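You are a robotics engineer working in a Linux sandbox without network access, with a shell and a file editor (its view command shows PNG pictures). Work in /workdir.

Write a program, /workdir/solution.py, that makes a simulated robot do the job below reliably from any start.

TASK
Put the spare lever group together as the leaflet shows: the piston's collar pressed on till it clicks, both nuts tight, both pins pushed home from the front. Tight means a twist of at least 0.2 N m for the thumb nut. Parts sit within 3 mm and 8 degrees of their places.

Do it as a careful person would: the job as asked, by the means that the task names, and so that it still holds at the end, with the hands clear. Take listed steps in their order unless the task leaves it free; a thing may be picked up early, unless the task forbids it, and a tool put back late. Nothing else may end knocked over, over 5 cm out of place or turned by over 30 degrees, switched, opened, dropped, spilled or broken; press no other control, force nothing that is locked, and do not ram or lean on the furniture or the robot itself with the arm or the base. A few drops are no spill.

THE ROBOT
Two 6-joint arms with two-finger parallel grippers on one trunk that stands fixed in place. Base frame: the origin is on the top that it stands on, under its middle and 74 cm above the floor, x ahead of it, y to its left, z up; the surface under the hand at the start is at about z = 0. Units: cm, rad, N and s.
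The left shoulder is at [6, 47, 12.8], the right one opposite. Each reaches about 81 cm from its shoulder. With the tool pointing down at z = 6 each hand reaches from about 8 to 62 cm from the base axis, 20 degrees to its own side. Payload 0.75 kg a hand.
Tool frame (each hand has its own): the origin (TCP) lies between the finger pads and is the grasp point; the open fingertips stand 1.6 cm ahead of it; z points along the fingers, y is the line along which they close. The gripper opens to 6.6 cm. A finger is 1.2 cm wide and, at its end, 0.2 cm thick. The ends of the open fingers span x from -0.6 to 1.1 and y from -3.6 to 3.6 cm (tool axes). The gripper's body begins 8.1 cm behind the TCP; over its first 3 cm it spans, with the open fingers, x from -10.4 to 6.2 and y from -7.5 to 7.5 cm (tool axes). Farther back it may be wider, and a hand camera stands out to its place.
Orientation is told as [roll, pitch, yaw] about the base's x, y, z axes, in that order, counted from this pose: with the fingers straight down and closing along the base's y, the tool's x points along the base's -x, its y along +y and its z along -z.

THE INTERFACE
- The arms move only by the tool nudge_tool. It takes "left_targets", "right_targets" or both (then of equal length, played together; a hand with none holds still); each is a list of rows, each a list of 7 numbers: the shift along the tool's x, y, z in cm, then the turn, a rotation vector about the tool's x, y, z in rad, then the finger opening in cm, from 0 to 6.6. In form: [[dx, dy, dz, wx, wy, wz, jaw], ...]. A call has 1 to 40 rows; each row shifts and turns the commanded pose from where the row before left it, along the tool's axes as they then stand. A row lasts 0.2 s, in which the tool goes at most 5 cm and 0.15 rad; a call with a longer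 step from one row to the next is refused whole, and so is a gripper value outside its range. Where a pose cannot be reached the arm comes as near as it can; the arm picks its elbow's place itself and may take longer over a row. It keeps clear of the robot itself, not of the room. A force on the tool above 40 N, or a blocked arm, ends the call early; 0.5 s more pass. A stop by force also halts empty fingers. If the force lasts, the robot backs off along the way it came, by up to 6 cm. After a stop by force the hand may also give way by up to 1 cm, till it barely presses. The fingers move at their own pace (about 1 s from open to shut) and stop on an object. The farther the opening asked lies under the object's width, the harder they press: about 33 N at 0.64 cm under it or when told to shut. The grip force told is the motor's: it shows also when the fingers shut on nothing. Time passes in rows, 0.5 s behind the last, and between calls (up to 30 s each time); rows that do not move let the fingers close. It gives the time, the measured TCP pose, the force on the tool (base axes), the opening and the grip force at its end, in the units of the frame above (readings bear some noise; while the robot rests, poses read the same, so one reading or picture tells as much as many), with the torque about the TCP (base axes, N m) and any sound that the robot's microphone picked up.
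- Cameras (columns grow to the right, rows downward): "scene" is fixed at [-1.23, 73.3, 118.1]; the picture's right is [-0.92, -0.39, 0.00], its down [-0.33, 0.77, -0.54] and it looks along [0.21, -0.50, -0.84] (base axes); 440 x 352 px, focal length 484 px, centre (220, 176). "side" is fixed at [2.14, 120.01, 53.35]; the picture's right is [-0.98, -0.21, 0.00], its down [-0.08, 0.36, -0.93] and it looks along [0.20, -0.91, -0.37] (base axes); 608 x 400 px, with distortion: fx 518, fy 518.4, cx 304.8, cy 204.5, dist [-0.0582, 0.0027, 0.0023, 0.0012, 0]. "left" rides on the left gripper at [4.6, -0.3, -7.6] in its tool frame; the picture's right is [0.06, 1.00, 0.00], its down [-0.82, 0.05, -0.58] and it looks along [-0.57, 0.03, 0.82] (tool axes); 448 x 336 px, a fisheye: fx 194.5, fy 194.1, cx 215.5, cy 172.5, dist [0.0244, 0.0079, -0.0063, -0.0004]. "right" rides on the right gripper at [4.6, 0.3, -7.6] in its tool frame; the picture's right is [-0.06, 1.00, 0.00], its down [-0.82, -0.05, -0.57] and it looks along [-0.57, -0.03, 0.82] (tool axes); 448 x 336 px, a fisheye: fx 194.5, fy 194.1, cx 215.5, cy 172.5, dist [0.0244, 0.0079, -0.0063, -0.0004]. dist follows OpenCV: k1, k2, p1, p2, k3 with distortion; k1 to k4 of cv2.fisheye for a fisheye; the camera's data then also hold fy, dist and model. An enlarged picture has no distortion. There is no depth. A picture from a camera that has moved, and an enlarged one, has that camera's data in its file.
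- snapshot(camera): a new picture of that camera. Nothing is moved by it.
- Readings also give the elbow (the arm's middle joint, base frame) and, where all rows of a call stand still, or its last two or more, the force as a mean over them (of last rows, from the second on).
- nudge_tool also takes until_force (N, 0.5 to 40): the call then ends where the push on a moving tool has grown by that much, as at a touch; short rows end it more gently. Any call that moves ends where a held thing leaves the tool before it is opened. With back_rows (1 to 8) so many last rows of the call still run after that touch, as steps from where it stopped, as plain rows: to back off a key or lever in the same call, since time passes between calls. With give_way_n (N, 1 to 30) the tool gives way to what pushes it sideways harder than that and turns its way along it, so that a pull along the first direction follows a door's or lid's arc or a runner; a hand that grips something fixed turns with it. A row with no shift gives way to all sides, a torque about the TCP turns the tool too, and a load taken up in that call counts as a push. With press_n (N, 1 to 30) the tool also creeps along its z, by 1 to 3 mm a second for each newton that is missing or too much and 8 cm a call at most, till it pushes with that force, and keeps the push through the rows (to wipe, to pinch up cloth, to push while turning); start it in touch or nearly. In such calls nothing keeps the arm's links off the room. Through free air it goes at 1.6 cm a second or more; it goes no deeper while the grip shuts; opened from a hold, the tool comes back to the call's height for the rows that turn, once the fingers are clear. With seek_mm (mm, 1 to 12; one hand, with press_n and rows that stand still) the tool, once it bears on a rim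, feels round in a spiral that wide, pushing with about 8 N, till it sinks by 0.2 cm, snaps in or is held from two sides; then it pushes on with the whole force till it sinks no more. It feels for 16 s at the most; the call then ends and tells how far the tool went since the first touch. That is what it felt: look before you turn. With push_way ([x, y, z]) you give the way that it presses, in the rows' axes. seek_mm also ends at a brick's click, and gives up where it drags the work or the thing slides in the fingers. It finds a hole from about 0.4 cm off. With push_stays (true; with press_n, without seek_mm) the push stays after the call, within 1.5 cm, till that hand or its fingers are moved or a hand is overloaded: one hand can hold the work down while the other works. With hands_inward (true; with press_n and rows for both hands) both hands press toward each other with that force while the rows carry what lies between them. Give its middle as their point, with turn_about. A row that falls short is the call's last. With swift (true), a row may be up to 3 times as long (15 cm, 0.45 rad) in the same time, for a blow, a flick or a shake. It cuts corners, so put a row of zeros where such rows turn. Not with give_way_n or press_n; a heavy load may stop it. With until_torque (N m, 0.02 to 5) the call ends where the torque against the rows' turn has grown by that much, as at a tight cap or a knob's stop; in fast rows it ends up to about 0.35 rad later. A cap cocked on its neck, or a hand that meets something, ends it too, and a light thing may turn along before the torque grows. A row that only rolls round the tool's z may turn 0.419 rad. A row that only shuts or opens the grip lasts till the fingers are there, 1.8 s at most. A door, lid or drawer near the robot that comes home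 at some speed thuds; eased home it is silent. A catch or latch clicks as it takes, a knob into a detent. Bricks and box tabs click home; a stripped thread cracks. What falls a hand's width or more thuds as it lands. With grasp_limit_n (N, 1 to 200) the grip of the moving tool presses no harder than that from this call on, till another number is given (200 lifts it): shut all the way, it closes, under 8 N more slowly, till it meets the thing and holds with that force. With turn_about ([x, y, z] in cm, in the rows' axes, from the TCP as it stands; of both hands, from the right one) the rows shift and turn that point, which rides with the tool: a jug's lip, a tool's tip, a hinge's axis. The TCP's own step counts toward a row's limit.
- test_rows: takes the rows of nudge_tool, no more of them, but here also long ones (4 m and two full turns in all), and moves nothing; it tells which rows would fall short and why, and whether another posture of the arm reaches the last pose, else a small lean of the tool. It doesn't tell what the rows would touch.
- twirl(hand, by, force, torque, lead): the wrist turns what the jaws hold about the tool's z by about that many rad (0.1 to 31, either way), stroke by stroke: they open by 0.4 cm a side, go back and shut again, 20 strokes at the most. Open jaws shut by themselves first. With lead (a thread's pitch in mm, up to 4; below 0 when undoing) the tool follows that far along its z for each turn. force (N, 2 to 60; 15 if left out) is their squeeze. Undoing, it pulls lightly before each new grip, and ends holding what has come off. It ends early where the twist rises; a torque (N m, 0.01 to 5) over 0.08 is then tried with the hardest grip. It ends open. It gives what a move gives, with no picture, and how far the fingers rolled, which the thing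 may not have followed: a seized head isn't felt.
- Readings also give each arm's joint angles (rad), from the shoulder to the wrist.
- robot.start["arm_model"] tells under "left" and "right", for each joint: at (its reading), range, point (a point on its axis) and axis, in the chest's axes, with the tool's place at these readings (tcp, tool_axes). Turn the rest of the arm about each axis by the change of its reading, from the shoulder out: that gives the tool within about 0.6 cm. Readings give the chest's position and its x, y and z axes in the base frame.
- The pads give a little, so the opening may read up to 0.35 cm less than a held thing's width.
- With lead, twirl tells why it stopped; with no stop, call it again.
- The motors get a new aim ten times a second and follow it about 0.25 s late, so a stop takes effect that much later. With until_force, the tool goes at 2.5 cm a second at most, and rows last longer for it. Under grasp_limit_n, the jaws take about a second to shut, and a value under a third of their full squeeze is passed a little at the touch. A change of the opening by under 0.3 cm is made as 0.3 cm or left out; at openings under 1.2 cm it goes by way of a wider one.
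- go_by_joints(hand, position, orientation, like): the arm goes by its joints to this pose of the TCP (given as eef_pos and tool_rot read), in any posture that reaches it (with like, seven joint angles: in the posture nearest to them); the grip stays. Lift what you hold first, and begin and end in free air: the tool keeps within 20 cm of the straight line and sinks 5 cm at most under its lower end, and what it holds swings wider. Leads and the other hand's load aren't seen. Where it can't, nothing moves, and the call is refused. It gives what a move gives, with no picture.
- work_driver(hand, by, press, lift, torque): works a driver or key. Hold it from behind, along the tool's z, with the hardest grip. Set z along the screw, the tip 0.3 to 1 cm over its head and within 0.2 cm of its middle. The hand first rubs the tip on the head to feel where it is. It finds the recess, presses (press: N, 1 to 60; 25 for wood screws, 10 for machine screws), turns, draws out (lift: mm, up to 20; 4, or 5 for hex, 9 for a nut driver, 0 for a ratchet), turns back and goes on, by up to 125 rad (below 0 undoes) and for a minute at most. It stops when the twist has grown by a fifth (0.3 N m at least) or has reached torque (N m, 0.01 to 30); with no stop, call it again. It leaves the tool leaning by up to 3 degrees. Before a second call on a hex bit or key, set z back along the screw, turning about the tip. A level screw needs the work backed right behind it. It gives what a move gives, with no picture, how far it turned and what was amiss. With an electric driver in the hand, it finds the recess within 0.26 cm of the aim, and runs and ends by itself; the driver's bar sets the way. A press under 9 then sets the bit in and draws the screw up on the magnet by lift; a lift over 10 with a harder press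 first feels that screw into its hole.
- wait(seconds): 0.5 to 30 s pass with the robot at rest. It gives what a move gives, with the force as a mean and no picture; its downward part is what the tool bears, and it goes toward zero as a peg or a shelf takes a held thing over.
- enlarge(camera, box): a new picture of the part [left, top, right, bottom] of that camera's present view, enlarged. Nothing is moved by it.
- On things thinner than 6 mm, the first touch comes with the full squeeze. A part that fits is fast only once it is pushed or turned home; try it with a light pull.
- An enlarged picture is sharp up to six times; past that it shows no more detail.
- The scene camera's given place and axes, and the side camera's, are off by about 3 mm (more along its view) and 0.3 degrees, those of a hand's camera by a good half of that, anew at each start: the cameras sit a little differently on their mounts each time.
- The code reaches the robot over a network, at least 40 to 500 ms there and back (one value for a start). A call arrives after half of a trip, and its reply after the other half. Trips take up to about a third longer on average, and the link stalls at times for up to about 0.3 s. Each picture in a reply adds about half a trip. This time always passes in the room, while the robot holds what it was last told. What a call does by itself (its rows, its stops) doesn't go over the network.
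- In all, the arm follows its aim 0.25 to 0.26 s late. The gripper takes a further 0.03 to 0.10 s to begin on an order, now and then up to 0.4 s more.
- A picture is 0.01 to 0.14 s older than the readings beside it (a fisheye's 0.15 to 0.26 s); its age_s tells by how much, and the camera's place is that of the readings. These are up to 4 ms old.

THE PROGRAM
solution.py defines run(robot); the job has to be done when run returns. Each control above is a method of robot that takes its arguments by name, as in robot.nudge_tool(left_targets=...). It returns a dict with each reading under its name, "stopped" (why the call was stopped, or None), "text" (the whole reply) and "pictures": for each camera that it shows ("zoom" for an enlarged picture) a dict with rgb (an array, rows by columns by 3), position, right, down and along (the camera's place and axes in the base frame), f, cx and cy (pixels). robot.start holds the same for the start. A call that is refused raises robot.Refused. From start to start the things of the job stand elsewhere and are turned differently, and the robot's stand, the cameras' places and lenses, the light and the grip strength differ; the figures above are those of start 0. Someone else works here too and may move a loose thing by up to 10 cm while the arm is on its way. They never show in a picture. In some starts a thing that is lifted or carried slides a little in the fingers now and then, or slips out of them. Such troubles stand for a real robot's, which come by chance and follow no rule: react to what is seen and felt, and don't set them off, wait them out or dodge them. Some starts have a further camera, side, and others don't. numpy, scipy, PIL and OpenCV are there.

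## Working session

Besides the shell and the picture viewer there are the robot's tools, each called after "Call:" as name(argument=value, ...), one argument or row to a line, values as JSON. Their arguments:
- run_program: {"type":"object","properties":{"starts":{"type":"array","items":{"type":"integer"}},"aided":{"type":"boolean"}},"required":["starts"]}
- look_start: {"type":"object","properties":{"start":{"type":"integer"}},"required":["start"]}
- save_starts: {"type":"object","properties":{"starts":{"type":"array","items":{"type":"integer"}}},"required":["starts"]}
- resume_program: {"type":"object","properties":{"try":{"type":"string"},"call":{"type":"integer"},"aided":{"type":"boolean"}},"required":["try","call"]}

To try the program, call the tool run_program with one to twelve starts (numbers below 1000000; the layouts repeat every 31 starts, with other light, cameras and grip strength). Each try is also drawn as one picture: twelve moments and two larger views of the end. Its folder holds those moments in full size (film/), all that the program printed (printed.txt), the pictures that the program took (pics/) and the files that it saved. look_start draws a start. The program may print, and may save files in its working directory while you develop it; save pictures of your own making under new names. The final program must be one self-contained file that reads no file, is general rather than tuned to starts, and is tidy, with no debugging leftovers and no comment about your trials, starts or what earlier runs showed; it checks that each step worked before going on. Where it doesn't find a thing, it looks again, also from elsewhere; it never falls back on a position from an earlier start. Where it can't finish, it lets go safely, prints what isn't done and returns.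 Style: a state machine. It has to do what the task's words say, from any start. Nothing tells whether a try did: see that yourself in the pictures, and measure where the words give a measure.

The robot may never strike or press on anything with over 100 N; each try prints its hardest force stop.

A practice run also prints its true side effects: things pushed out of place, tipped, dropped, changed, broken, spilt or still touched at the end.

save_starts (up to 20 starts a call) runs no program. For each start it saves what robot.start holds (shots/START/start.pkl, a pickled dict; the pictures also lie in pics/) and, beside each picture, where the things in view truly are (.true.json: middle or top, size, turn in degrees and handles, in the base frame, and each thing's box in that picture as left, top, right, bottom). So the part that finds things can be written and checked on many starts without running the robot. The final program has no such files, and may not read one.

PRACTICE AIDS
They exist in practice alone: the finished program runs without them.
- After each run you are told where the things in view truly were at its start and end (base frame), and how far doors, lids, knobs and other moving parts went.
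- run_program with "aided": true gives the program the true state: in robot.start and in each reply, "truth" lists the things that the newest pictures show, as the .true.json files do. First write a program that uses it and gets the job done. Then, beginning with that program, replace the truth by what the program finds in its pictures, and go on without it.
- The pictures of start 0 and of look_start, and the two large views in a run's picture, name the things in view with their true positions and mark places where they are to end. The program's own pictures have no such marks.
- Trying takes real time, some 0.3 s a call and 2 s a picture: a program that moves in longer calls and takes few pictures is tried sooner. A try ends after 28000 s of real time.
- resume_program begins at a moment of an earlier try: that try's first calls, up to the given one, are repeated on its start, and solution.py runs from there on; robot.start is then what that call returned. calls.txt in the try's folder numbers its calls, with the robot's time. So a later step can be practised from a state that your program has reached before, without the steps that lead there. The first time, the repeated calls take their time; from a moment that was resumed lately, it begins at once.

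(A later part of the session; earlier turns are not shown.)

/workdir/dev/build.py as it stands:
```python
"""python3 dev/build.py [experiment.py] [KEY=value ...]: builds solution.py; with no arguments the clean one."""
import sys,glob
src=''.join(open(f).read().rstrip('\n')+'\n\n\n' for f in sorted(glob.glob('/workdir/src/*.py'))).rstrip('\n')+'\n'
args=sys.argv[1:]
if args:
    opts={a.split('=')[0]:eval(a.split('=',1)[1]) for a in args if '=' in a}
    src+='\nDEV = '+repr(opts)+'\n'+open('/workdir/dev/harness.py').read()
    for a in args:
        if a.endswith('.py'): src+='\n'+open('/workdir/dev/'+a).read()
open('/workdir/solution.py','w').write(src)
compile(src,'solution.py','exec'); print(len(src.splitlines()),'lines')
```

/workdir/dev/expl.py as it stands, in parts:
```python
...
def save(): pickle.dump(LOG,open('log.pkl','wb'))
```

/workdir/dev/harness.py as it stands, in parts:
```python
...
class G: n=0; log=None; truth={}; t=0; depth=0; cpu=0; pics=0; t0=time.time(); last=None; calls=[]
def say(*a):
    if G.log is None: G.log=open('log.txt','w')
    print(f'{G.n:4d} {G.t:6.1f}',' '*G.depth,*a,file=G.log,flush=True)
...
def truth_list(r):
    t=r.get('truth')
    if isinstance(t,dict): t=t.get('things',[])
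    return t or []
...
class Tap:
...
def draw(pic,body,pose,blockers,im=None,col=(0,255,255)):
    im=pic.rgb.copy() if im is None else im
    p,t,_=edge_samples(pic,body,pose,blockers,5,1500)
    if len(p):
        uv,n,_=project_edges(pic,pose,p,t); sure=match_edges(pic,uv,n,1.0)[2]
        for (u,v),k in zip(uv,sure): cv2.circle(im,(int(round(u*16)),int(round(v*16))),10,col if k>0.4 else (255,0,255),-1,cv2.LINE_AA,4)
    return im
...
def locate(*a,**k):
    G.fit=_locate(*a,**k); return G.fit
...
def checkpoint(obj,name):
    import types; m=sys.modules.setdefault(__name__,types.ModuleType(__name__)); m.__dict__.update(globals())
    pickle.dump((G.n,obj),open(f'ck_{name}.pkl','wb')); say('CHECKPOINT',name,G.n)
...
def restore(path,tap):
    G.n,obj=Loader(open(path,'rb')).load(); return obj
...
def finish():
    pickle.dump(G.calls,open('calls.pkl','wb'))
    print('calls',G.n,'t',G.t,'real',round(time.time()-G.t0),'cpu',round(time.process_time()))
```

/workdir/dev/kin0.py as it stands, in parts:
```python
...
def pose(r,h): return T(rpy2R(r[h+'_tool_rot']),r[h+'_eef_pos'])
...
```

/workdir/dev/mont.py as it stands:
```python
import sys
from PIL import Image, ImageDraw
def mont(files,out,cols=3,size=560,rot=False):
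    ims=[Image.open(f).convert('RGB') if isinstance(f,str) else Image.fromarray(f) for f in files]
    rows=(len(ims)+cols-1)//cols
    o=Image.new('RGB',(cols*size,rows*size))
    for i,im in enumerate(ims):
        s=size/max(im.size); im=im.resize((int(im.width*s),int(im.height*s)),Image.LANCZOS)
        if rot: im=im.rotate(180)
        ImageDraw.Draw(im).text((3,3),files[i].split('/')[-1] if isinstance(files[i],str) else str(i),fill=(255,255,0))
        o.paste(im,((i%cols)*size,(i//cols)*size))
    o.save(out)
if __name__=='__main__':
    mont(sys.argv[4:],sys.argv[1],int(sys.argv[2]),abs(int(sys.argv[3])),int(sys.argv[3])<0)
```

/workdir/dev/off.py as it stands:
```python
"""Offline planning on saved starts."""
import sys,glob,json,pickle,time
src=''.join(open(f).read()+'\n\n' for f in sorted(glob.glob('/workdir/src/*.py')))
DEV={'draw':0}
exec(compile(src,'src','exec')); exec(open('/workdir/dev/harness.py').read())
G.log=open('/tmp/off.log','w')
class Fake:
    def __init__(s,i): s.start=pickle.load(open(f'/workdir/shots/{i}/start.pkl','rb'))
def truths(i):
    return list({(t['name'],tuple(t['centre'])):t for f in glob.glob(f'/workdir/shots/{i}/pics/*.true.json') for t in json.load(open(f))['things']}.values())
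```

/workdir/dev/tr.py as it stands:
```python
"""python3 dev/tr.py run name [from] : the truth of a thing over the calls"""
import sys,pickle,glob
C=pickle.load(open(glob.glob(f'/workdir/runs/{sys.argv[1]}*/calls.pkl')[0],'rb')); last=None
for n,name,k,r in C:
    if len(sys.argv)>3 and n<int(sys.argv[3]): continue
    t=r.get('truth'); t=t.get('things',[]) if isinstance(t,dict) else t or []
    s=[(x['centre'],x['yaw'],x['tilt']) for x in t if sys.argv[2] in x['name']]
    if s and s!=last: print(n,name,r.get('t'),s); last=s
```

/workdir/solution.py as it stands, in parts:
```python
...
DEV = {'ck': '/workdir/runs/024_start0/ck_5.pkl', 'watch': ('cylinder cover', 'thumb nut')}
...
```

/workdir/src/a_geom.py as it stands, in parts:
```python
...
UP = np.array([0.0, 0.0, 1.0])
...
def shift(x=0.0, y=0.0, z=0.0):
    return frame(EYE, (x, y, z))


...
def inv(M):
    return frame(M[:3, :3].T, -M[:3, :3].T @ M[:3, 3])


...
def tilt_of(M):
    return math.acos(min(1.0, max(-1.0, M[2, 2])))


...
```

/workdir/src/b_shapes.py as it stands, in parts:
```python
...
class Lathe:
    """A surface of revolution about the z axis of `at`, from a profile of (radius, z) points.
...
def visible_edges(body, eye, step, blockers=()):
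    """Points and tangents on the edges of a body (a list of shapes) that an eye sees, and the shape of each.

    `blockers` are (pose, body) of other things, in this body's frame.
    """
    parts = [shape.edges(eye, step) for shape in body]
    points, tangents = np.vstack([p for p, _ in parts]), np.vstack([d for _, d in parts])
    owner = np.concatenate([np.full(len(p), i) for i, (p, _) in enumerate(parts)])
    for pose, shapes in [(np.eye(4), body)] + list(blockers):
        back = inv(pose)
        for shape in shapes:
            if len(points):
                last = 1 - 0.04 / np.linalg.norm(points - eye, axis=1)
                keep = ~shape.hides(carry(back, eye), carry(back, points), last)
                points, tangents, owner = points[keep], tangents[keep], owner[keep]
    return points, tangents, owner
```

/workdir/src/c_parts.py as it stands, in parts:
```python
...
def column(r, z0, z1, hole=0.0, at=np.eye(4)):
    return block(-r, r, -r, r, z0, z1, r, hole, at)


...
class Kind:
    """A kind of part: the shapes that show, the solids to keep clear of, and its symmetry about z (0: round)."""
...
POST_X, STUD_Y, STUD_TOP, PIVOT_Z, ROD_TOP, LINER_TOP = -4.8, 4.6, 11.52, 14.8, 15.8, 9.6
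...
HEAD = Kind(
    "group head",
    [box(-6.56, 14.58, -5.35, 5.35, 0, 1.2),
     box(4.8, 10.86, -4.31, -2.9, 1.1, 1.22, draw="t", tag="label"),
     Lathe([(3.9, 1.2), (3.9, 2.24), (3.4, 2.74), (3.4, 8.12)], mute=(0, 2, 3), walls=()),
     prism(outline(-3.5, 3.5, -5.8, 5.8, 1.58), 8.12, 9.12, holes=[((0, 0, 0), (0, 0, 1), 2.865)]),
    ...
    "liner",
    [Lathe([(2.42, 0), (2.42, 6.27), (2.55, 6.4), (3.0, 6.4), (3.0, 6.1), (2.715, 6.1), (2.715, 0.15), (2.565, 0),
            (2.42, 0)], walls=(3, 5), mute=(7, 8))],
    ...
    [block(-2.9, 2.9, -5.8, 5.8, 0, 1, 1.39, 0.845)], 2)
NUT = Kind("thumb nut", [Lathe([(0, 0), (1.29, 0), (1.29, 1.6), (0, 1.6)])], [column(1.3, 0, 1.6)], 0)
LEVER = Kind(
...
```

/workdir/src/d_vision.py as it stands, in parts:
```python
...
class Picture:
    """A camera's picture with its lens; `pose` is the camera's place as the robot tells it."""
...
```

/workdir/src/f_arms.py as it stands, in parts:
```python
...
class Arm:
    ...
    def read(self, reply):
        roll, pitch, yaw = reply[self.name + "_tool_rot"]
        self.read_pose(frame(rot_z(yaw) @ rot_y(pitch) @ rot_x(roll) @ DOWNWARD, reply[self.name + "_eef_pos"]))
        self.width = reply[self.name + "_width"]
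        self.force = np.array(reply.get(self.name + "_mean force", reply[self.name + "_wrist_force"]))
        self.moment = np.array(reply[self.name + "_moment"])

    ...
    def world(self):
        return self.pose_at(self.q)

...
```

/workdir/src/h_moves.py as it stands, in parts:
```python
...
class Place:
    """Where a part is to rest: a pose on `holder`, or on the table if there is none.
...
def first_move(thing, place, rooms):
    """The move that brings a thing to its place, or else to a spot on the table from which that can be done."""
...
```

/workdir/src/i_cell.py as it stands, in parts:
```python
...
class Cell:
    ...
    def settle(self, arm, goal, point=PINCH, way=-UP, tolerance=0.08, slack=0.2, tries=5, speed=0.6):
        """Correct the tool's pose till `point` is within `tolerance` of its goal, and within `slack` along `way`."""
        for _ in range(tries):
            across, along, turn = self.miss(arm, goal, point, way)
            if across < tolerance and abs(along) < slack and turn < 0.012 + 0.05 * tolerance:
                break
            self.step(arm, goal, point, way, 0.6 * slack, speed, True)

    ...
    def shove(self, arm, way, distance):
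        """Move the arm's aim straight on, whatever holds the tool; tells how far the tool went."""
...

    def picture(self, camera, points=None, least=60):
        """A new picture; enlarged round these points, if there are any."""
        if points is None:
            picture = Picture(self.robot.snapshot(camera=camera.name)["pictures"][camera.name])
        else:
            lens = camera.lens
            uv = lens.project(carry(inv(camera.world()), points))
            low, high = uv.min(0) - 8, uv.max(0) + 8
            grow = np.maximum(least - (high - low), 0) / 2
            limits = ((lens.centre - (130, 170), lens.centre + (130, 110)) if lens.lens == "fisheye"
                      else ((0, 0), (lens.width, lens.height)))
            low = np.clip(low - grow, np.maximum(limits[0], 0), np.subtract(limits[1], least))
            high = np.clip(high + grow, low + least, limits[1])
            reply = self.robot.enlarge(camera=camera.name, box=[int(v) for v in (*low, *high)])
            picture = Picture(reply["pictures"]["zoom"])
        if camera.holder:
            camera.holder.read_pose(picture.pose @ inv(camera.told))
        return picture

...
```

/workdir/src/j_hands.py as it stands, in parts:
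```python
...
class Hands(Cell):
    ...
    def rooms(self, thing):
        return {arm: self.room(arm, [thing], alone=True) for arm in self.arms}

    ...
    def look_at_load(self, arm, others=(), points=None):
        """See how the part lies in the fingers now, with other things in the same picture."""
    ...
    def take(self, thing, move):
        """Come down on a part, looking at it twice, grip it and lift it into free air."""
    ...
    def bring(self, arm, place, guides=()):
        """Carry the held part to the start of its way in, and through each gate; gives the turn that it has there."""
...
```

```bash
cd /workdir; cut -c1-230 runs/025_start0/log.txt | sed -n '/bring/,/CHECKPOINT 6/p' | sed 's/ M \[[^]]*\]//; s/, (1.6, 0)//g; s/band.*//; s/cpu.*//'; python3 dev/tr.py 025_start0 cover 295 | head -32 | cut -c1-70; python3 dev/mont.py /tmp/m.png 3 600 $(ls runs/025_start0/v*.jpg | sed -n '4,9p')
```

```text
 293  397.5  bring(right,_,_)
 293  397.5   park(left)
 293  397.5   travel(right,_)
 294  406.7    . nudge r 40  pos [25.2   1.16 24.13] F [ -2.9 -11.9  -9.8] w 5.78 33.0  [(22.9, 6)]
 295  407.9    . nudge r 3  pos [24.88  1.76 24.22] F [ -4.9 -16.5 -12.1] w 5.78 33.4  [(23.1, 5)]
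 296  409.3    . nudge r 4  pos [24.94  1.44 18.47] F [ 3.9 16.1 -2.3] w 5.78 33.3  [(17.3, 5)]
 297  409.3     see cover OK score 0.86 n 388 chi 38.9 off [0.01 0.03 0.24] [-4.8  0.1 -0.1] sd 0.07 err [-0.13 -0.26  0.12] tilt 5.0/5 yaw 88.7/89.0 
 297  409.3     see group head OK score 0.73 n 157 chi 4.9 off [ 0.1   0.17 -0.1 ] [ 0.3 -0.1 -0.1] sd 0.23 err [ 0.05 -0.12  0.05] tilt 0.1/0 yaw 88.5/89.0 
 297  409.3     see piston OK score 0.56 n 45 chi 1.3 off [ 0.04  0.   -0.  ] [-0.  -0.2 -0. ] sd 0.07 err [-0.07  0.07  0.05] tilt 0.2/0 yaw -91.3/-91.0 
 298  410.8   . nudge r 2  pos [24.73  1.24 17.8 ] F [ 4.5 16.3 -1.6] w 5.78 32.8  [(16.9, 1)]
 298  410.8     settled across 0.02 along -0.03 turn 0.2 
 299  410.8     see cover OK score 0.88 n 385 chi 0.5 off [-0.    0.01  0.03] [-0.4 -0.  -0.1] sd 0.07 err [ 0.03 -0.12  0.03] tilt 0.8/1 yaw 88.4/89.0 
 299  410.8     see group head OK score 0.66 n 169 chi 0.9 off [-0.04  0.01 -0.03] [ 0.1 -0.1 -0.1] sd 0.07 err [ 0.04 -0.13  0.05] tilt 0.1/0 yaw 88.6/89.0 
 299  410.8     see piston OK score 0.59 n 57 chi 8.1 off [ 0.07 -0.03  0.03] [-0.1 -0.5 -0.1] sd 0.06 err [-0.08  0.05  0.05] tilt 0.2/0 yaw -91.2/-91.0 
 300  412.5   . nudge r 2  pos [24.7   1.2  17.69] F [ 2.6 16.8 -2. ] w 5.78 33.3  [(16.8, 1)]
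 300  412.5     settled across 0.04 along 0.10 turn 0.4 
 300  412.5   ease(right,_,1.20,_)
 301  413.5    . nudge r 2  pos [24.69  1.15 16.59] F [ 3.5 15.5 -2. ] w 5.78 33.1  [(15.7, 1)]
 301  413.5    -> 0.00
 301  413.5   ease(right,_,1.00,_)
 302  414.6    . nudge r 2  pos [24.71  1.13 15.45] F [ 3.  10.2 -2.2] w 5.78 32.8  [(14.6, 1)]
 303  415.6    . nudge r 2  pos [24.75  1.08 14.57] F [ 3.2  9.6 -1.9] w 5.78 32.9  [(13.7, 0)]
 304  416.6    . nudge r 2  pos [24.79  1.11 13.82] F [ 3.7  7.2 -2.1] w 5.78 32.6  [(12.9, 1)]
 305  417.6    . nudge r 2  pos [24.78  1.09 13.72] F [ 3.1  9.  -1.9] w 5.78 32.6  [(12.9, 1)]
 306  418.6    . nudge r 2  pos [24.79  1.08 13.67] F [ 2.4  8.3 -2.4] w 5.78 32.6  [(12.8, 1)]
 306  418.6    -> 0.22
 307  418.6     see cover OK score 0.82 n 313 chi 0.1 off [0.   0.01 0.01] [ 0.1  0.  -0.1] sd 0.07 err [-0.03 -0.1   0.02] tilt 0.9/1 yaw 88.8/89.0 
 307  418.6     see group head OK score 0.67 n 185 chi 1.1 off [-0.04 -0.02  0.02] [ 0.  -0.1  0. ] sd 0.07 err [ 0.02 -0.14  0.05] tilt 0.1/0 yaw 88.7/89.0 
 307  418.6     see piston OK score 0.59 n 77 chi 6.4 off [ 0.07 -0.03  0.03] [ 0.  -0.4 -0.1] sd 0.05 err [0.02 0.05 0.04] tilt 0.2/0 yaw -91.1/-91.0 
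 308  420.1   . nudge r 2  pos [24.8   1.07 13.15] F [ 2.3 10.1 -2.5] w 5.78 32.6  [(12.3, 1)]
 309  421.2   . nudge r 2  pos [24.8   1.06 13.15] F [ 2.3  6.  -3.9] w 5.78 33.1  [(12.3, 1)]
 310  422.2   . nudge r 2  pos [24.8   1.05 13.15] F [ 0.6  5.8 -4.5] w 5.78 33.1  [(12.3, 1)]
 311  423.2   . nudge r 2  pos [24.8   1.04 13.15] F [ 1.1  5.  -4.3] w 5.78 33.1  [(12.3, 1)]
 312  424.2   . nudge r 2  pos [24.8   1.04 13.15] F [ 1.6  5.3 -5. ] w 5.78 32.8  [(12.3, 1)]
 312  424.2     settled across 0.04 along -0.11 turn 1.0 
 312  424.2   ease(right,_,1.20,_)
 313  425.3    . nudge r 2  pos [24.84  1.13 12.47] F [ 4.4 14.9  1.8] w 5.78 33.0  [(11.5, 6)]
 314  426.3    . nudge r 2  pos [24.85  1.12 12.43] F [ 4.8 18.7  1.1] w 5.78 33.2  [(11.4, 6)]
 315  427.3    . nudge r 2  pos [24.84  1.12 12.43] F [ 5.7 17.3 -7.5] w 5.78 32.7  [(11.4, 6)]
 315  427.3    -> 0.19
 315  427.3   ease(right,_,0.80,_)
 316  428.3    . nudge r 2  pos [24.85  1.12 12.43] F [ 4.6 18.2 -6.4] w 5.78 33.6  [(11.4, 6)]
 317  429.3    . nudge r 2  pos [24.85  1.12 12.43] F [ 6.  23.8  0.8] w 5.78 33.0  [(11.4, 6)]
 318  430.3    . nudge r 2  pos [24.8   0.93 12.67] F [ 0.7 -4.4 -6.8] w 5.78 33.1  [(11.6, 7)]
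 318  430.3    -> 0.41
 318  430.3  let_go(right,_,_,_)
 319  431.8   . nudge r 3 {'grasp_limit_n': 200} pos [24.75  0.72 12.66] F [-3.  -6.3 -2. ] w 6.59 0.2  [(11.5, 8)]
 319  431.8   withdraw(right,_,_)
 320  433.6    . nudge r 6  pos [24.84  0.41 19.91] F [ -3.2 -12.3  -5. ] w 6.59 0.1  [(11.5, 8)]
 321  433.6    see group head OK score 0.65 n 481 chi 3.6 off [ 0.06  0.06 -0.03] [-0.   0.2 -0.1] sd 0.08 err [ 0.02 -0.04  0.05] tilt 0.1/0 yaw 88.7/89.0 
 321  433.6    see piston OK score 0.56 n 112 chi 19.9 off [ 0.12 -0.01  0.02] [-0.2 -0.7 -0.1] sd 0.05 err [0.01 0.14 0.04] tilt 0.2/1 yaw -91.1/-89.0 
 321  433.6    see cover REJECTED score 0.53 n 378 chi 54.3 off [ 0.15  0.28 -1.08] [-3.  -0.5 -2.9] sd 0.30 err [-0.08  0.16 -1.35] tilt 0.1/8 yaw 88.7/92.0 
 321  433.6  CHECKPOINT 6 321
 334  451.6  bring(right,_,_)
 334  451.6   park(left)
 334  451.6   travel(right,_)
 335  454.5    . nudge r 7  pos [ 26.44 -29.91  17.66] F [-0.9  1.1 -5.2] w 2.43 32.8  [(11.5, 8), (16.2, 0)]
 336  459.8    . nudge r 23  pos [31.69  0.68 17.78] F [ -7.5 -12.9  -5. ] w 2.43 32.8  [(11.5, 8), (16.1, 0)]
 337  459.8     see thumb nut OK score 0.70 n 108 chi 4.6 off [ 0.   -0.02 -0.14] [1.3 0.3 0.3] sd 0.07 err [-0.07  0.26 -0.39] tilt 1.5/0 yaw 88.7/-17.0 
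 337  459.8     see group head OK score 0.70 n 495 chi 3.5 off [ 0.11  0.06 -0.02] [ 0.1  0.4 -0.1] sd 0.15 err [ 0.   -0.04  0.05] tilt 0.1/0 yaw 88.9/89.0 
 337  459.8     see cover OK score 0.47 n 292 chi 31.2 off [-0.03  0.55 -0.76] [-2.   2.1 -0.8] sd 0.22 err [-0.07  0.08 -0.43] tilt 2.0/8 yaw 90.7/92.0 
 338  461.3   . nudge r 2  pos [31.63  0.83 14.35] F [ 7.2 14.3  2.3] w 2.43 32.8  [(11.5, 8), (12.7, 1)]
 339  462.4   . nudge r 2  pos [31.65  0.79 15.04] F [ 5.1  8.4 -0.5] w 2.43 32.9  [(11.5, 8), (13.4, 1)]
 339  462.4     settled across 0.13 along -0.15 turn 0.2 
 339  462.4   ease(right,_,0.80,_)
 340  463.4    . nudge r 2  pos [31.56  0.65 14.95] F [ 7.9 13.8  3.3] w 2.43 33.1  [(11.5, 8), (13.3, 1)]
 340  463.4    -> 0.03
 341  463.4    see thumb nut OK score 0.69 n 115 chi 1.1 off [-0.   -0.   -0.07] [ 0.8 -0.  -0. ] sd 0.08 err [-0.04  0.35 -0.43] tilt 0.7/1 yaw 88.9/-17.0 
 341  463.4    see group head OK score 0.69 n 403 chi 6.9 off [0.   0.08 0.09] [-0.   0.1  0. ] sd 0.06 err [-0.01 -0.04  0.05] tilt 0.1/0 yaw 88.9/89.0 
 341  463.4    see cover OK score 0.49 n 258 chi 11.1 off [-0.04  0.08 -0.06] [-0.9 -0.7  0.4] sd 0.05 err [-0.06  0.06 -0.37] tilt 2.5/8 yaw 90.3/92.0 
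 342  464.9  . nudge r 2  pos [31.62  0.69 14.91] F [4.1 5.7 0.1] w 2.43 32.8  [(11.5, 8), (13.2, 2)]
 343  465.9  . nudge r 2  pos [31.59  0.73 14.92] F [5.8 8.7 2.7] w 2.43 32.6  [(11.5, 8), (13.3, 2)]
 343  465.9    settled across 0.06 along 0.08 turn 0.2 
 343  465.9  CHECKPOINT n 343
 344  467.5  . nudge r 5  pos [31.6   0.77 14.89] F [3.5 4.8 2.3] w 2.43 33.0  [(11.5, 8), (13.2, 2)]
 345  469.1  . nudge r 5  pos [31.59  0.77 14.61] F [3.7 7.  2.7] w 2.43 33.6  [(11.5, 8), (13.0, 2)]
 346  470.7  . nudge r 5  pos [31.62  0.8  14.45] F [4.5 7.4 2.1] w 2.43 32.9  [(11.5, 8), (12.8, 2)]
 347  472.3  . nudge r 5  pos [31.62  0.78 14.24] F [4.6 6.9 2.7] w 2.43 33.0  [(11.5, 8), (12.6, 2)]
 348  474.0  . nudge r 5  pos [31.63  0.8  14.03] F [4.8 8.9 6.1] w 2.43 33.0  [(11.5, 8), (12.4, 2)]
 349  475.6  . nudge r 5  pos [31.64  0.82 14.02] F [5.  8.3 6.5] w 2.43 32.6  [(11.5, 8), (12.4, 3)]
295 nudge_tool 407.9 [([27.0, 2.2, 23.1], 89.0, 5)]
296 nudge_tool 409.3 [([27.1, 2.0, 17.3], 89.0, 5)]
298 nudge_tool 410.8 [([26.9, 1.8, 16.9], 89.0, 1)]
300 nudge_tool 412.5 [([26.9, 1.8, 16.8], 89.0, 1)]
301 nudge_tool 413.5 [([26.9, 1.8, 15.7], 89.0, 1)]
302 nudge_tool 414.6 [([26.9, 1.8, 14.6], 89.0, 1)]
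303 nudge_tool 415.6 [([27.0, 1.8, 13.7], 89.0, 0)]
304 nudge_tool 416.6 [([27.0, 1.8, 12.9], 89.0, 1)]
306 nudge_tool 418.6 [([27.0, 1.8, 12.8], 89.0, 1)]
308 nudge_tool 420.1 [([27.0, 1.8, 12.3], 89.0, 1)]
312 nudge_tool 424.2 [([27.0, 1.7, 12.3], 89.0, 1)]
313 nudge_tool 425.3 [([27.0, 1.9, 11.5], 89.0, 6)]
314 nudge_tool 426.3 [([27.0, 1.9, 11.4], 89.0, 6)]
318 nudge_tool 430.3 [([27.0, 1.7, 11.6], 91.0, 7)]
319 nudge_tool 431.8 [([27.0, 1.8, 11.5], 92.0, 8)]
320 nudge_tool 433.6 [([27.0, 1.7, 11.5], 92.0, 8)]
```

View /tmp/m.png

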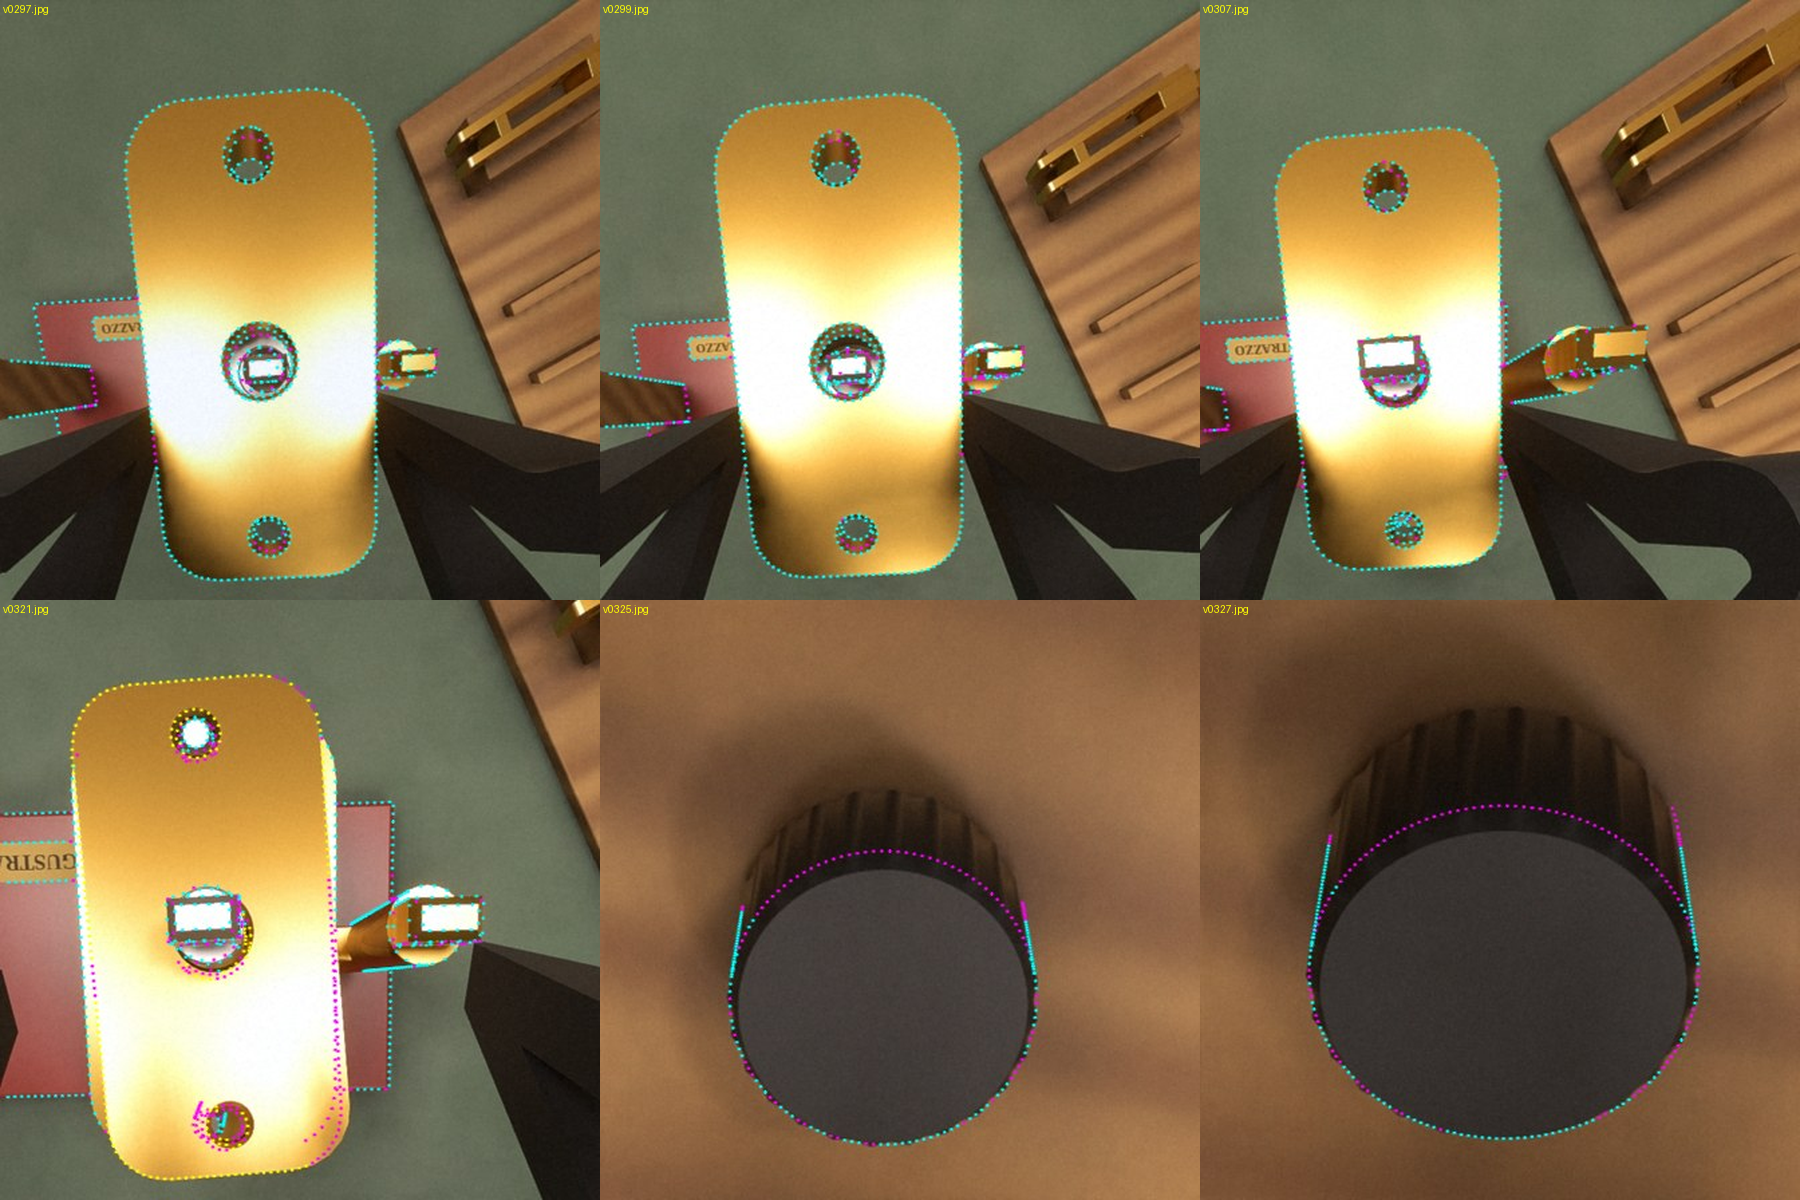

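```bash
cd /workdir; ls runs/025_start0/pics | tail -22; cat > /tmp/nutfit.py <<'E'
exec(open('/workdir/dev/off.py').read())
from scipy.optimize import minimize
def load(p):
    d=json.load(open(p[:-4]+'.json')); d['rgb']=np.array(Image.open(p).convert('RGB')); return Picture(d)
import sys
pics=[load(p) for p in sys.argv[1:]]
def body(a): return [Lathe([(0,0),(a[0],0),(a[0],1.6-a[2]),(a[1],1.6),(0,1.6)],walls=(1,))]
for pic in pics:
    g=inv(pic.pose)@shift(26.9,-29.9,0.8)
    for a in [(1.3,1.2,.1),(1.3,1.15,.15),(1.3,1.1,.2),(1.25,1.15,.1),(1.3,1.17,.13),(1.28,1.18,.1)]:
        f=locate(pic,body(a),g,np.diag([.8,.8,.8,.05,.05,.05])**2)
        print(a,round(f.score,2),(pic.pose@f.pose)[:3,3],round(math.degrees(tilt_of(pic.pose@f.pose)),1))
    a=(1.3,1.2,.1); f=locate(pic,body(a),g,np.diag([.8,.8,.8,.05,.05,.05])**2)
    Image.fromarray(draw(pic,body(a),f.pose,[])).save(f'/tmp/n{pics.index(pic)}.png')
E
grep -n "see thumb" runs/025_start0/log.txt | cut -c1-170
```

```text
338_zoom.json
338_zoom.png
343_zoom.json
343_zoom.png
345_zoom.json
345_zoom.png
353_zoom.json
353_zoom.png
368_zoom.json
368_zoom.png
372_zoom.json
372_zoom.png
374_zoom.json
374_zoom.png
381_zoom.json
381_zoom.png
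382_zoom.json
382_zoom.png
385_zoom.json
385_zoom.png
389_zoom.json
389_zoom.png
82: 325  444.3     see thumb nut OK score 0.44 n 216 chi 10.5 off [-0.14  0.25  0.33] [-1.2  0.9  0.7] sd 0.20 err [ 0.38  0.15 -0.01] tilt 0.1/0 yaw -63.0/-63.0 cpu 0.1
85: 327  445.6     see thumb nut OK score 0.46 n 225 chi 4.5 off [ 0.07 -0.01  0.05] [-0.9  1.   0.8] sd 0.11 err [ 0.37  0.23 -0.01] tilt 0.1/0 yaw -63.0/-63.0 cpu 0.2
95: 333  451.6     see thumb nut REJECTED score 0.39 n 254 chi 6.6 off [-0.03  0.01  0.3 ] [2.7 0.6 0.8] sd 0.14 err [0.39 0.16 0.  ] tilt 0.4/0 yaw 42.0/-64.0 cpu 0.2
96: 334  451.6     see thumb nut OK score 0.45 n 259 chi 2.7 off [-0.04  0.03  0.54] [ 0.9 -0.2 -0.2] sd 0.42 err [ 0.62  0.42 -0.36] tilt 0.5/0 yaw 42.0/-64.0 cpu 0.3
102: 337  459.8     see thumb nut OK score 0.70 n 108 chi 4.6 off [ 0.   -0.02 -0.14] [1.3 0.3 0.3] sd 0.07 err [-0.07  0.26 -0.39] tilt 1.5/0 yaw 88.7/-17.0 cpu 0.1
111: 341  463.4    see thumb nut OK score 0.69 n 115 chi 1.1 off [-0.   -0.   -0.07] [ 0.8 -0.  -0. ] sd 0.08 err [-0.04  0.35 -0.43] tilt 0.7/1 yaw 88.9/-17.0 cpu 0.1
```

```bash
cd /workdir; P=runs/025_start0/pics; python3 /tmp/nutfit.py $P/372_zoom.png $P/374_zoom.png $P/381_zoom.png; python3 dev/mont.py /tmp/m.png 3 600 /tmp/n0.png /tmp/n1.png /tmp/n2.png $P/381_zoom.png $P/385_zoom.png $P/389_zoom.png
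```

```text
(1.3, 1.2, 0.1) 0.48 [ 26.52 -29.56   0.7 ] 3.7
(1.3, 1.15, 0.15) 0.32 [ 26.53 -29.56   0.73] 3.9
(1.3, 1.1, 0.2) 0.3 [ 26.5  -29.59   0.68] 7.3
(1.25, 1.15, 0.1) 0.46 [ 26.35 -29.69   1.23] 4.4
(1.3, 1.17, 0.13) 0.33 [ 26.51 -29.58   0.8 ] 3.5
(1.28, 1.18, 0.1) 0.46 [ 26.46 -29.62   0.91] 3.9
(1.3, 1.2, 0.1) 0.47 [ 26.76 -29.83   0.67] 3.6
(1.3, 1.15, 0.15) 0.32 [ 26.8  -29.81   0.67] 3.9
(1.3, 1.1, 0.2) 0.29 [ 26.73 -29.9    0.82] 3.6
(1.25, 1.15, 0.1) 0.42 [ 26.58 -29.93   1.01] 4.6
(1.3, 1.17, 0.13) 0.33 [ 26.78 -29.82   0.67] 3.3
(1.28, 1.18, 0.1) 0.44 [ 26.69 -29.88   0.8 ] 3.7
(1.3, 1.2, 0.1) 0.1 [ 27.56 -29.3    1.54] 2.0
(1.3, 1.15, 0.15) 0.11 [ 27.47 -29.34   1.75] 3.6
(1.3, 1.1, 0.2) 0.14 [ 27.51 -29.31   1.64] 3.2
(1.25, 1.15, 0.1) 0.15 [ 27.61 -29.     0.85] 5.1
(1.3, 1.17, 0.13) 0.1 [ 28.06 -29.04   0.31] 0.8
(1.28, 1.18, 0.1) 0.1 [ 27.68 -29.43   1.57] 3.1
```

View /tmp/m.png

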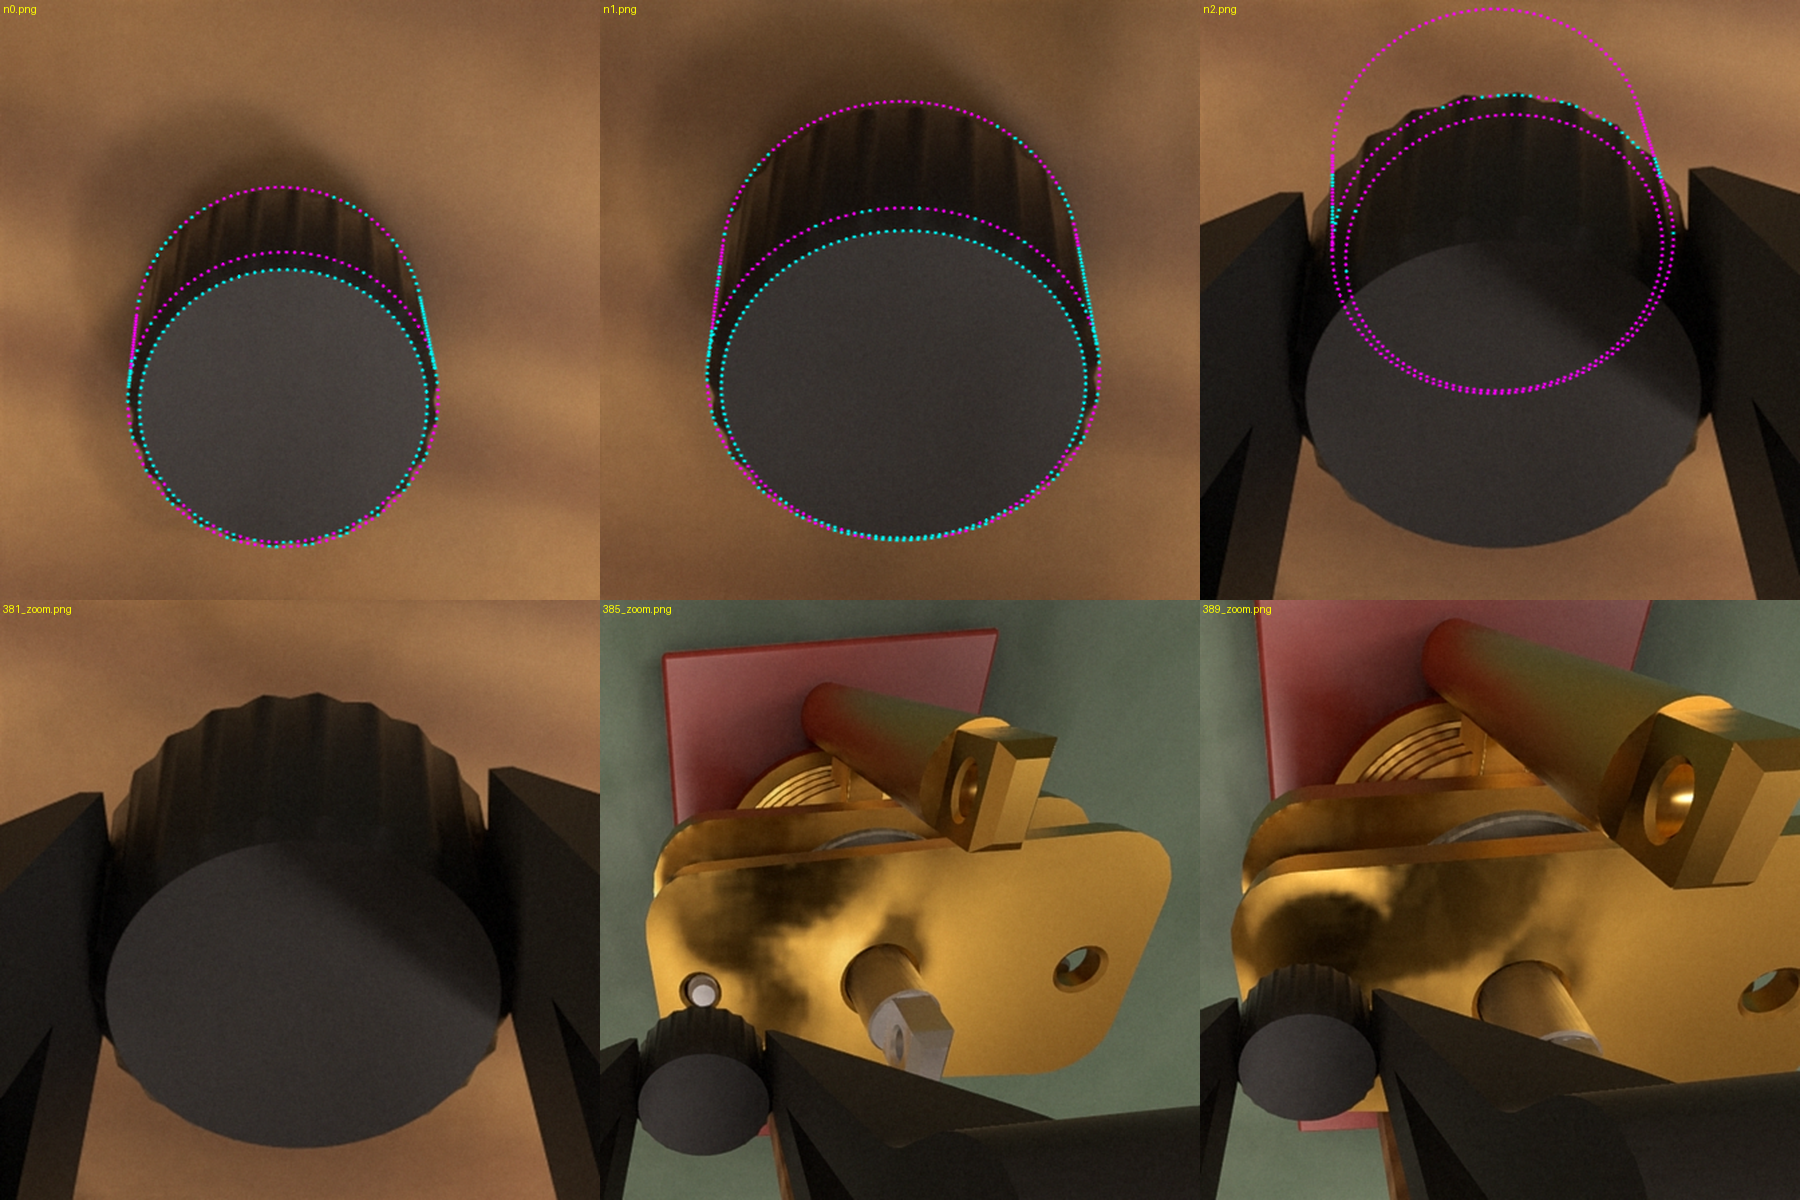

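```bash
cd /workdir; python3 - <<'E'
p='/workdir/src/c_parts.py'; s=open(p).read()
s=s.replace('''NUT = Kind("thumb nut", [Lathe([(0, 0), (1.29, 0), (1.29, 1.6), (0, 1.6)])], [column(1.3, 0, 1.6)], 0)''','''NUT = Kind("thumb nut", [Lathe([(0, 0), (1.28, 0), (1.28, 1.5), (1.2, 1.6), (0, 1.6)], mute=(2,))],
           [column(1.3, 0, 1.6)], 0)''')
s=s.replace("[Lathe([(2.42, 0), (2.42, 6.27), (2.55, 6.4), (3.0, 6.4), (3.0, 6.1), (2.715, 6.1)","[Lathe([(2.42, 0), (2.42, 6.27), (2.55, 6.4), (3.0, 6.4), (3.0, 6.1), (2.715, 6.1)")
open(p,'w').write(s)
p='/workdir/src/b_shapes.py'; s=open(p).read()
s=s.replace('''    for pose, shapes in [(np.eye(4), body)] + list(blockers):''','''    for pose, shapes, play in [(np.eye(4), body, 0.04)] + [(*blocker, 0.3) for blocker in blockers]:''').replace("last = 1 - 0.04 /","last = 1 - play /")
open(p,'w').write(s)
p='/workdir/src/i_cell.py'; s=open(p).read()
s=s.replace("def picture(self, camera, points=None, least=60):","def picture(self, camera, points=None, least=90):")
open(p,'w').write(s)
E
cat > dev/x5.py <<'E'
def nuts(): return [(t['centre'],t['yaw'],t['tilt']) for t in truth_list(G.last) if t['name']=='thumb nut' and t['centre'][2]>5]
def run(robot):
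    tap=Tap(robot)
    try:
        cell,W,done=restore(DEV['ck'],tap); cell.robot=tap; G.last=robot.start; cell.snapped=False; head=W[HEAD][0]
        done[0].pose[2,3]=3.2
        nut=W[NUT].pop(0); place=Place(head,shift(0,-STUD_Y,10.6),1.6,0.9,[])
        move=first_move(nut,place,cell.rooms(nut)); arm=move.arm; cell.take(nut,move)
        turn=cell.bring(arm,Place(head,shift(0,-STUD_Y,10.6),1.6,1.3,[]),[head,done[6]])
        cell.look_at_load(arm,[head,done[6]])
        tool=lambda z: place.world(z)@turn@inv(nut.pose)
        cell.settle(arm,tool(1.3),nut.pose[:3,3],tolerance=0.06); print(nuts(),nut.pose[:3,3]); done.append(nut); checkpoint((cell,W,done,turn,arm),'n')
        for i in range(6):
            print(round(cell.shove(arm,-UP,0.25),2),arm.force,nuts())
        checkpoint((cell,W,done,turn,arm),'m')
    except Exception:
        say(traceback.format_exc()); print(traceback.format_exc()[-400:])
    finish()
E
python3 dev/build.py x1.py x5.py "ck='/workdir/runs/023_start0/ck_6.pkl'" "watch=('thumb nut',)"
```

```text
1822 lines
```

Call:
resume_program(
  try="023_start0",
  call=287,
  aided=true,
)

```text
start 0: the program ran to its end; ended at 426 s after 28 calls; force stops 0; side effects: lg nut0 is still touched; picture: runs/026_start0/film.png
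truly, at the start (base frame, cm): spare group head middle [27.0, 6.0, 7.9], turned 89.0 degrees; cylinder liner middle [47.2, 15.1, 3.2], turned 58.0 degrees; piston middle [42.8, 34.7, 6.4], turned -104.0 degrees; piston seal middle [23.0, 31.2, 0.4], turned -112.0 degrees; piston seal middle [28.5, 39.6, 0.4], turned -136.0 degrees; spacer ring middle [39.2, 6.1, 0.4], turned 13.0 degrees; cylinder cover middle [29.2, -18.7, 2.3], turned -63.0 degrees; hand lever middle [42.4, -19.5, 3.9], turned -63.0 degrees; cross pin middle [36.0, -26.0, 3.4], turned -63.0 degrees; cross pin middle [38.2, -30.4, 3.4], turned -63.0 degrees; piston collar middle [34.5, 25.3, 0.8], turned -52.0 degrees; thumb nut middle [26.9, -29.9, 1.6], turned -63.0 degrees; thumb nut middle [31.8, -35.2, 1.6], turned 98.0 degrees; parts board middle [34.3, -23.4, 2.4], turned -63.0 degrees; lever group leaflet middle [64.3, 2.2, 13.3], turned -91.0 degrees; mill crank middle [41.6, 49.2, 16.3], turned -90.0 degrees
truly, at the end (base frame, cm): spare group head middle [27.0, 6.0, 7.9], turned 89.0 degrees; cylinder liner middle [27.0, 2.0, 6.4], turned 134.0 degrees; piston middle [26.9, 1.9, 9.4], turned -91.0 degrees; piston seal middle [26.9, 2.0, 5.8], turned 150.0 degrees; cylinder cover middle [26.9, 2.0, 10.1], turned 89.0 degrees; hand lever middle [42.4, -19.5, 3.9], turned -63.0 degrees; cross pin middle [38.2, -30.4, 3.4], turned -63.0 degrees; piston collar middle [26.9, 2.0, 7.2], turned -83.0 degrees; thumb nut middle [31.6, 1.9, 12.1], turned -77.0 degrees; mill crank middle [41.6, 49.2, 16.3], turned -90.0 degrees; crank nut middle [41.6, 53.4, 16.3], turned -90.0 degrees; parts board middle [34.3, -23.4, 2.4], turned -63.0 degrees; mill hopper middle [41.6, 53.4, 11.5],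 turned -90.0 degrees; worn cone burr middle [27.6, 46.4, 2.0], turned -90.0 degrees; ring burr middle [41.6, 53.4, 8.0], turned -90.0 degrees; cone burr middle [41.6, 53.4, 8.6], turned -90.0 degrees
[([31.5, 1.9, 13.0], -76.0, 2)] [-0.12 -0.04  2.31]
0.26 [ 8.12 14.62  2.3 ] [([31.5, 1.8, 12.7], -76.0, 2)]
0.23 [ 7.89 15.06  2.34] [([31.4, 1.8, 12.5], -76.0, 2)]
-0.02 [ 5.89 10.82  1.34] [([31.4, 1.9, 12.5], -76.0, 2)]
0.02 [ 6.37 11.4   2.68] [([31.4, 1.9, 12.5], -76.0, 2)]
0.31 [ 6.97 12.56  2.9 ] [([31.6, 1.9, 12.1], -77.0, 0)]
-0.0 [ 7.51 13.77  5.52] [([31.6, 1.9, 12.1], -77.0, 0)]
calls 315 t 426.0 real 65 cpu 2
```

```bash
cd /workdir; grep -E "see|CHECKP|settled" runs/026_start0/log.txt | cut -c1-170; tail -8 runs/026_start0/log.txt | cut -c1-170
```

```text
 291  394.0     see thumb nut OK score 0.69 n 176 chi 2.6 off [-0.16  0.2   0.03] [0.1 0.2 0.2] sd 0.20 err [ 0.12 -0.08  0.01] tilt 0.0/0 yaw -63.0/-63.0 cpu 0.1
 292  395.3     settled across 0.09 along 0.02 turn 0.6 band [0.13 0.9  0.3  0.12 0.12 0.17]
 293  395.3     see thumb nut OK score 0.67 n 245 chi 7.7 off [-0.   -0.04  0.12] [-0.1  0.5  0.5] sd 0.11 err [ 0.21 -0.02 -0.  ] tilt 0.0/0 yaw -63.0/-63.0 cpu 0.1
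 294  396.6     settled across 0.08 along 0.05 turn 0.3 band [0.13 0.9  0.3  0.12 0.12 0.17]
 297  399.6     settled across 0.03 along 0.00 turn 0.7 band [0.13 0.9  0.3  0.12 0.12 0.17]
 300  402.2     see thumb nut OK score 0.47 n 273 chi 1.4 off [-0.03  0.03  0.13] [-0.7  0.3  0.2] sd 0.14 err [ 0.19  0.07 -0.07] tilt 0.9/0 yaw 41.9/-64.0 cpu 0.2
 303  410.1     see thumb nut OK score 0.69 n 89 chi 0.6 off [-0.01  0.01  0.04] [-0.8  0.1  0. ] sd 0.07 err [-0.06  0.1  -0.23] tilt 0.7/1 yaw 28.7/-77.0 cpu 0.1
 303  410.1     see group head OK score 0.66 n 426 chi 5.6 off [ 0.14 -0.1   0.1 ] [ 0.1 -0.  -0.1] sd 0.14 err [-0.01 -0.15  0.05] tilt 0.1/0 yaw 88.9/89.0 cpu 0.3
 303  410.1     see cover OK score 0.45 n 245 chi 14.7 off [-0.06  0.18 -0.06] [-0.5  0.  -0.3] sd 0.05 err [-0.04 -0.08 -1.05] tilt 0.2/8 yaw 89.1/89.0 cpu 0.1
 305  412.8     settled across 0.07 along -0.22 turn 0.3 band [0.13 1.14 0.32 0.14 0.12 0.18]
 306  412.8    see thumb nut OK score 0.63 n 64 chi 0.2 off [-0.    0.    0.02] [-0.7  0.   0. ] sd 0.08 err [-0.07 -0.04 -0.15] tilt 0.2/2 yaw 28.9/-77.0 cpu 0.1
 306  412.8    see group head OK score 0.68 n 327 chi 1.8 off [ 0.03 -0.06 -0.01] [ 0.   0.  -0.1] sd 0.05 err [-0.01 -0.15  0.05] tilt 0.1/0 yaw 88.9/89.0 cpu 0.1
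 306  412.8    see cover REJECTED score 0.30 n 147 chi 6.1 off [-0.04 -0.02 -0.08] [-0.1 -0.1 -0.3] sd 0.04 err [-0.04 -0.08 -1.04] tilt 0.2/8 yaw 89.1/89.0 cpu 0.1
 309  416.3    settled across 0.06 along 0.09 turn 0.3 band [0.13 1.13 0.34 0.14 0.12 0.18]
 309  416.3  CHECKPOINT n 309
 315  426.0  CHECKPOINT m 315
 309  416.3  CHECKPOINT n 309
 310  417.9  . nudge r 5  pos [31.2   1.21 14.31] F [ 9.4 14.5  2.8] M [-0.21  0.05 -0.03] w 2.43 32.5  [(12.7, 2), (1.6, 0)]
 311  419.6  . nudge r 5  pos [31.16  1.17 14.08] F [ 8. 14.  2.] M [-0.21  0.    0.  ] w 2.43 32.9  [(12.5, 2), (1.6, 0)]
 312  421.2  . nudge r 5  pos [31.16  1.22 14.1 ] F [ 6.1 11.3  2.8] M [-0.07  0.08  0.02] w 2.43 33.0  [(12.5, 2), (1.6, 0)]
 313  422.8  . nudge r 5  pos [31.17  1.22 14.08] F [ 6.5 11.7  2.5] M [-0.13  0.15  0.02] w 2.43 33.4  [(12.5, 2), (1.6, 0)]
 314  424.4  . nudge r 5  pos [31.24  1.2  13.76] F [ 8.2 13.1  3.1] M [-0.18  0.16  0.  ] w 2.43 33.0  [(12.1, 0), (1.6, 0)]
 315  426.0  . nudge r 5  pos [31.24  1.2  13.76] F [ 8.1 13.5  4.4] M [-0.25  0.11  0.  ] w 2.43 33.2  [(12.1, 0), (1.6, 0)]
 315  426.0  CHECKPOINT m 315
```

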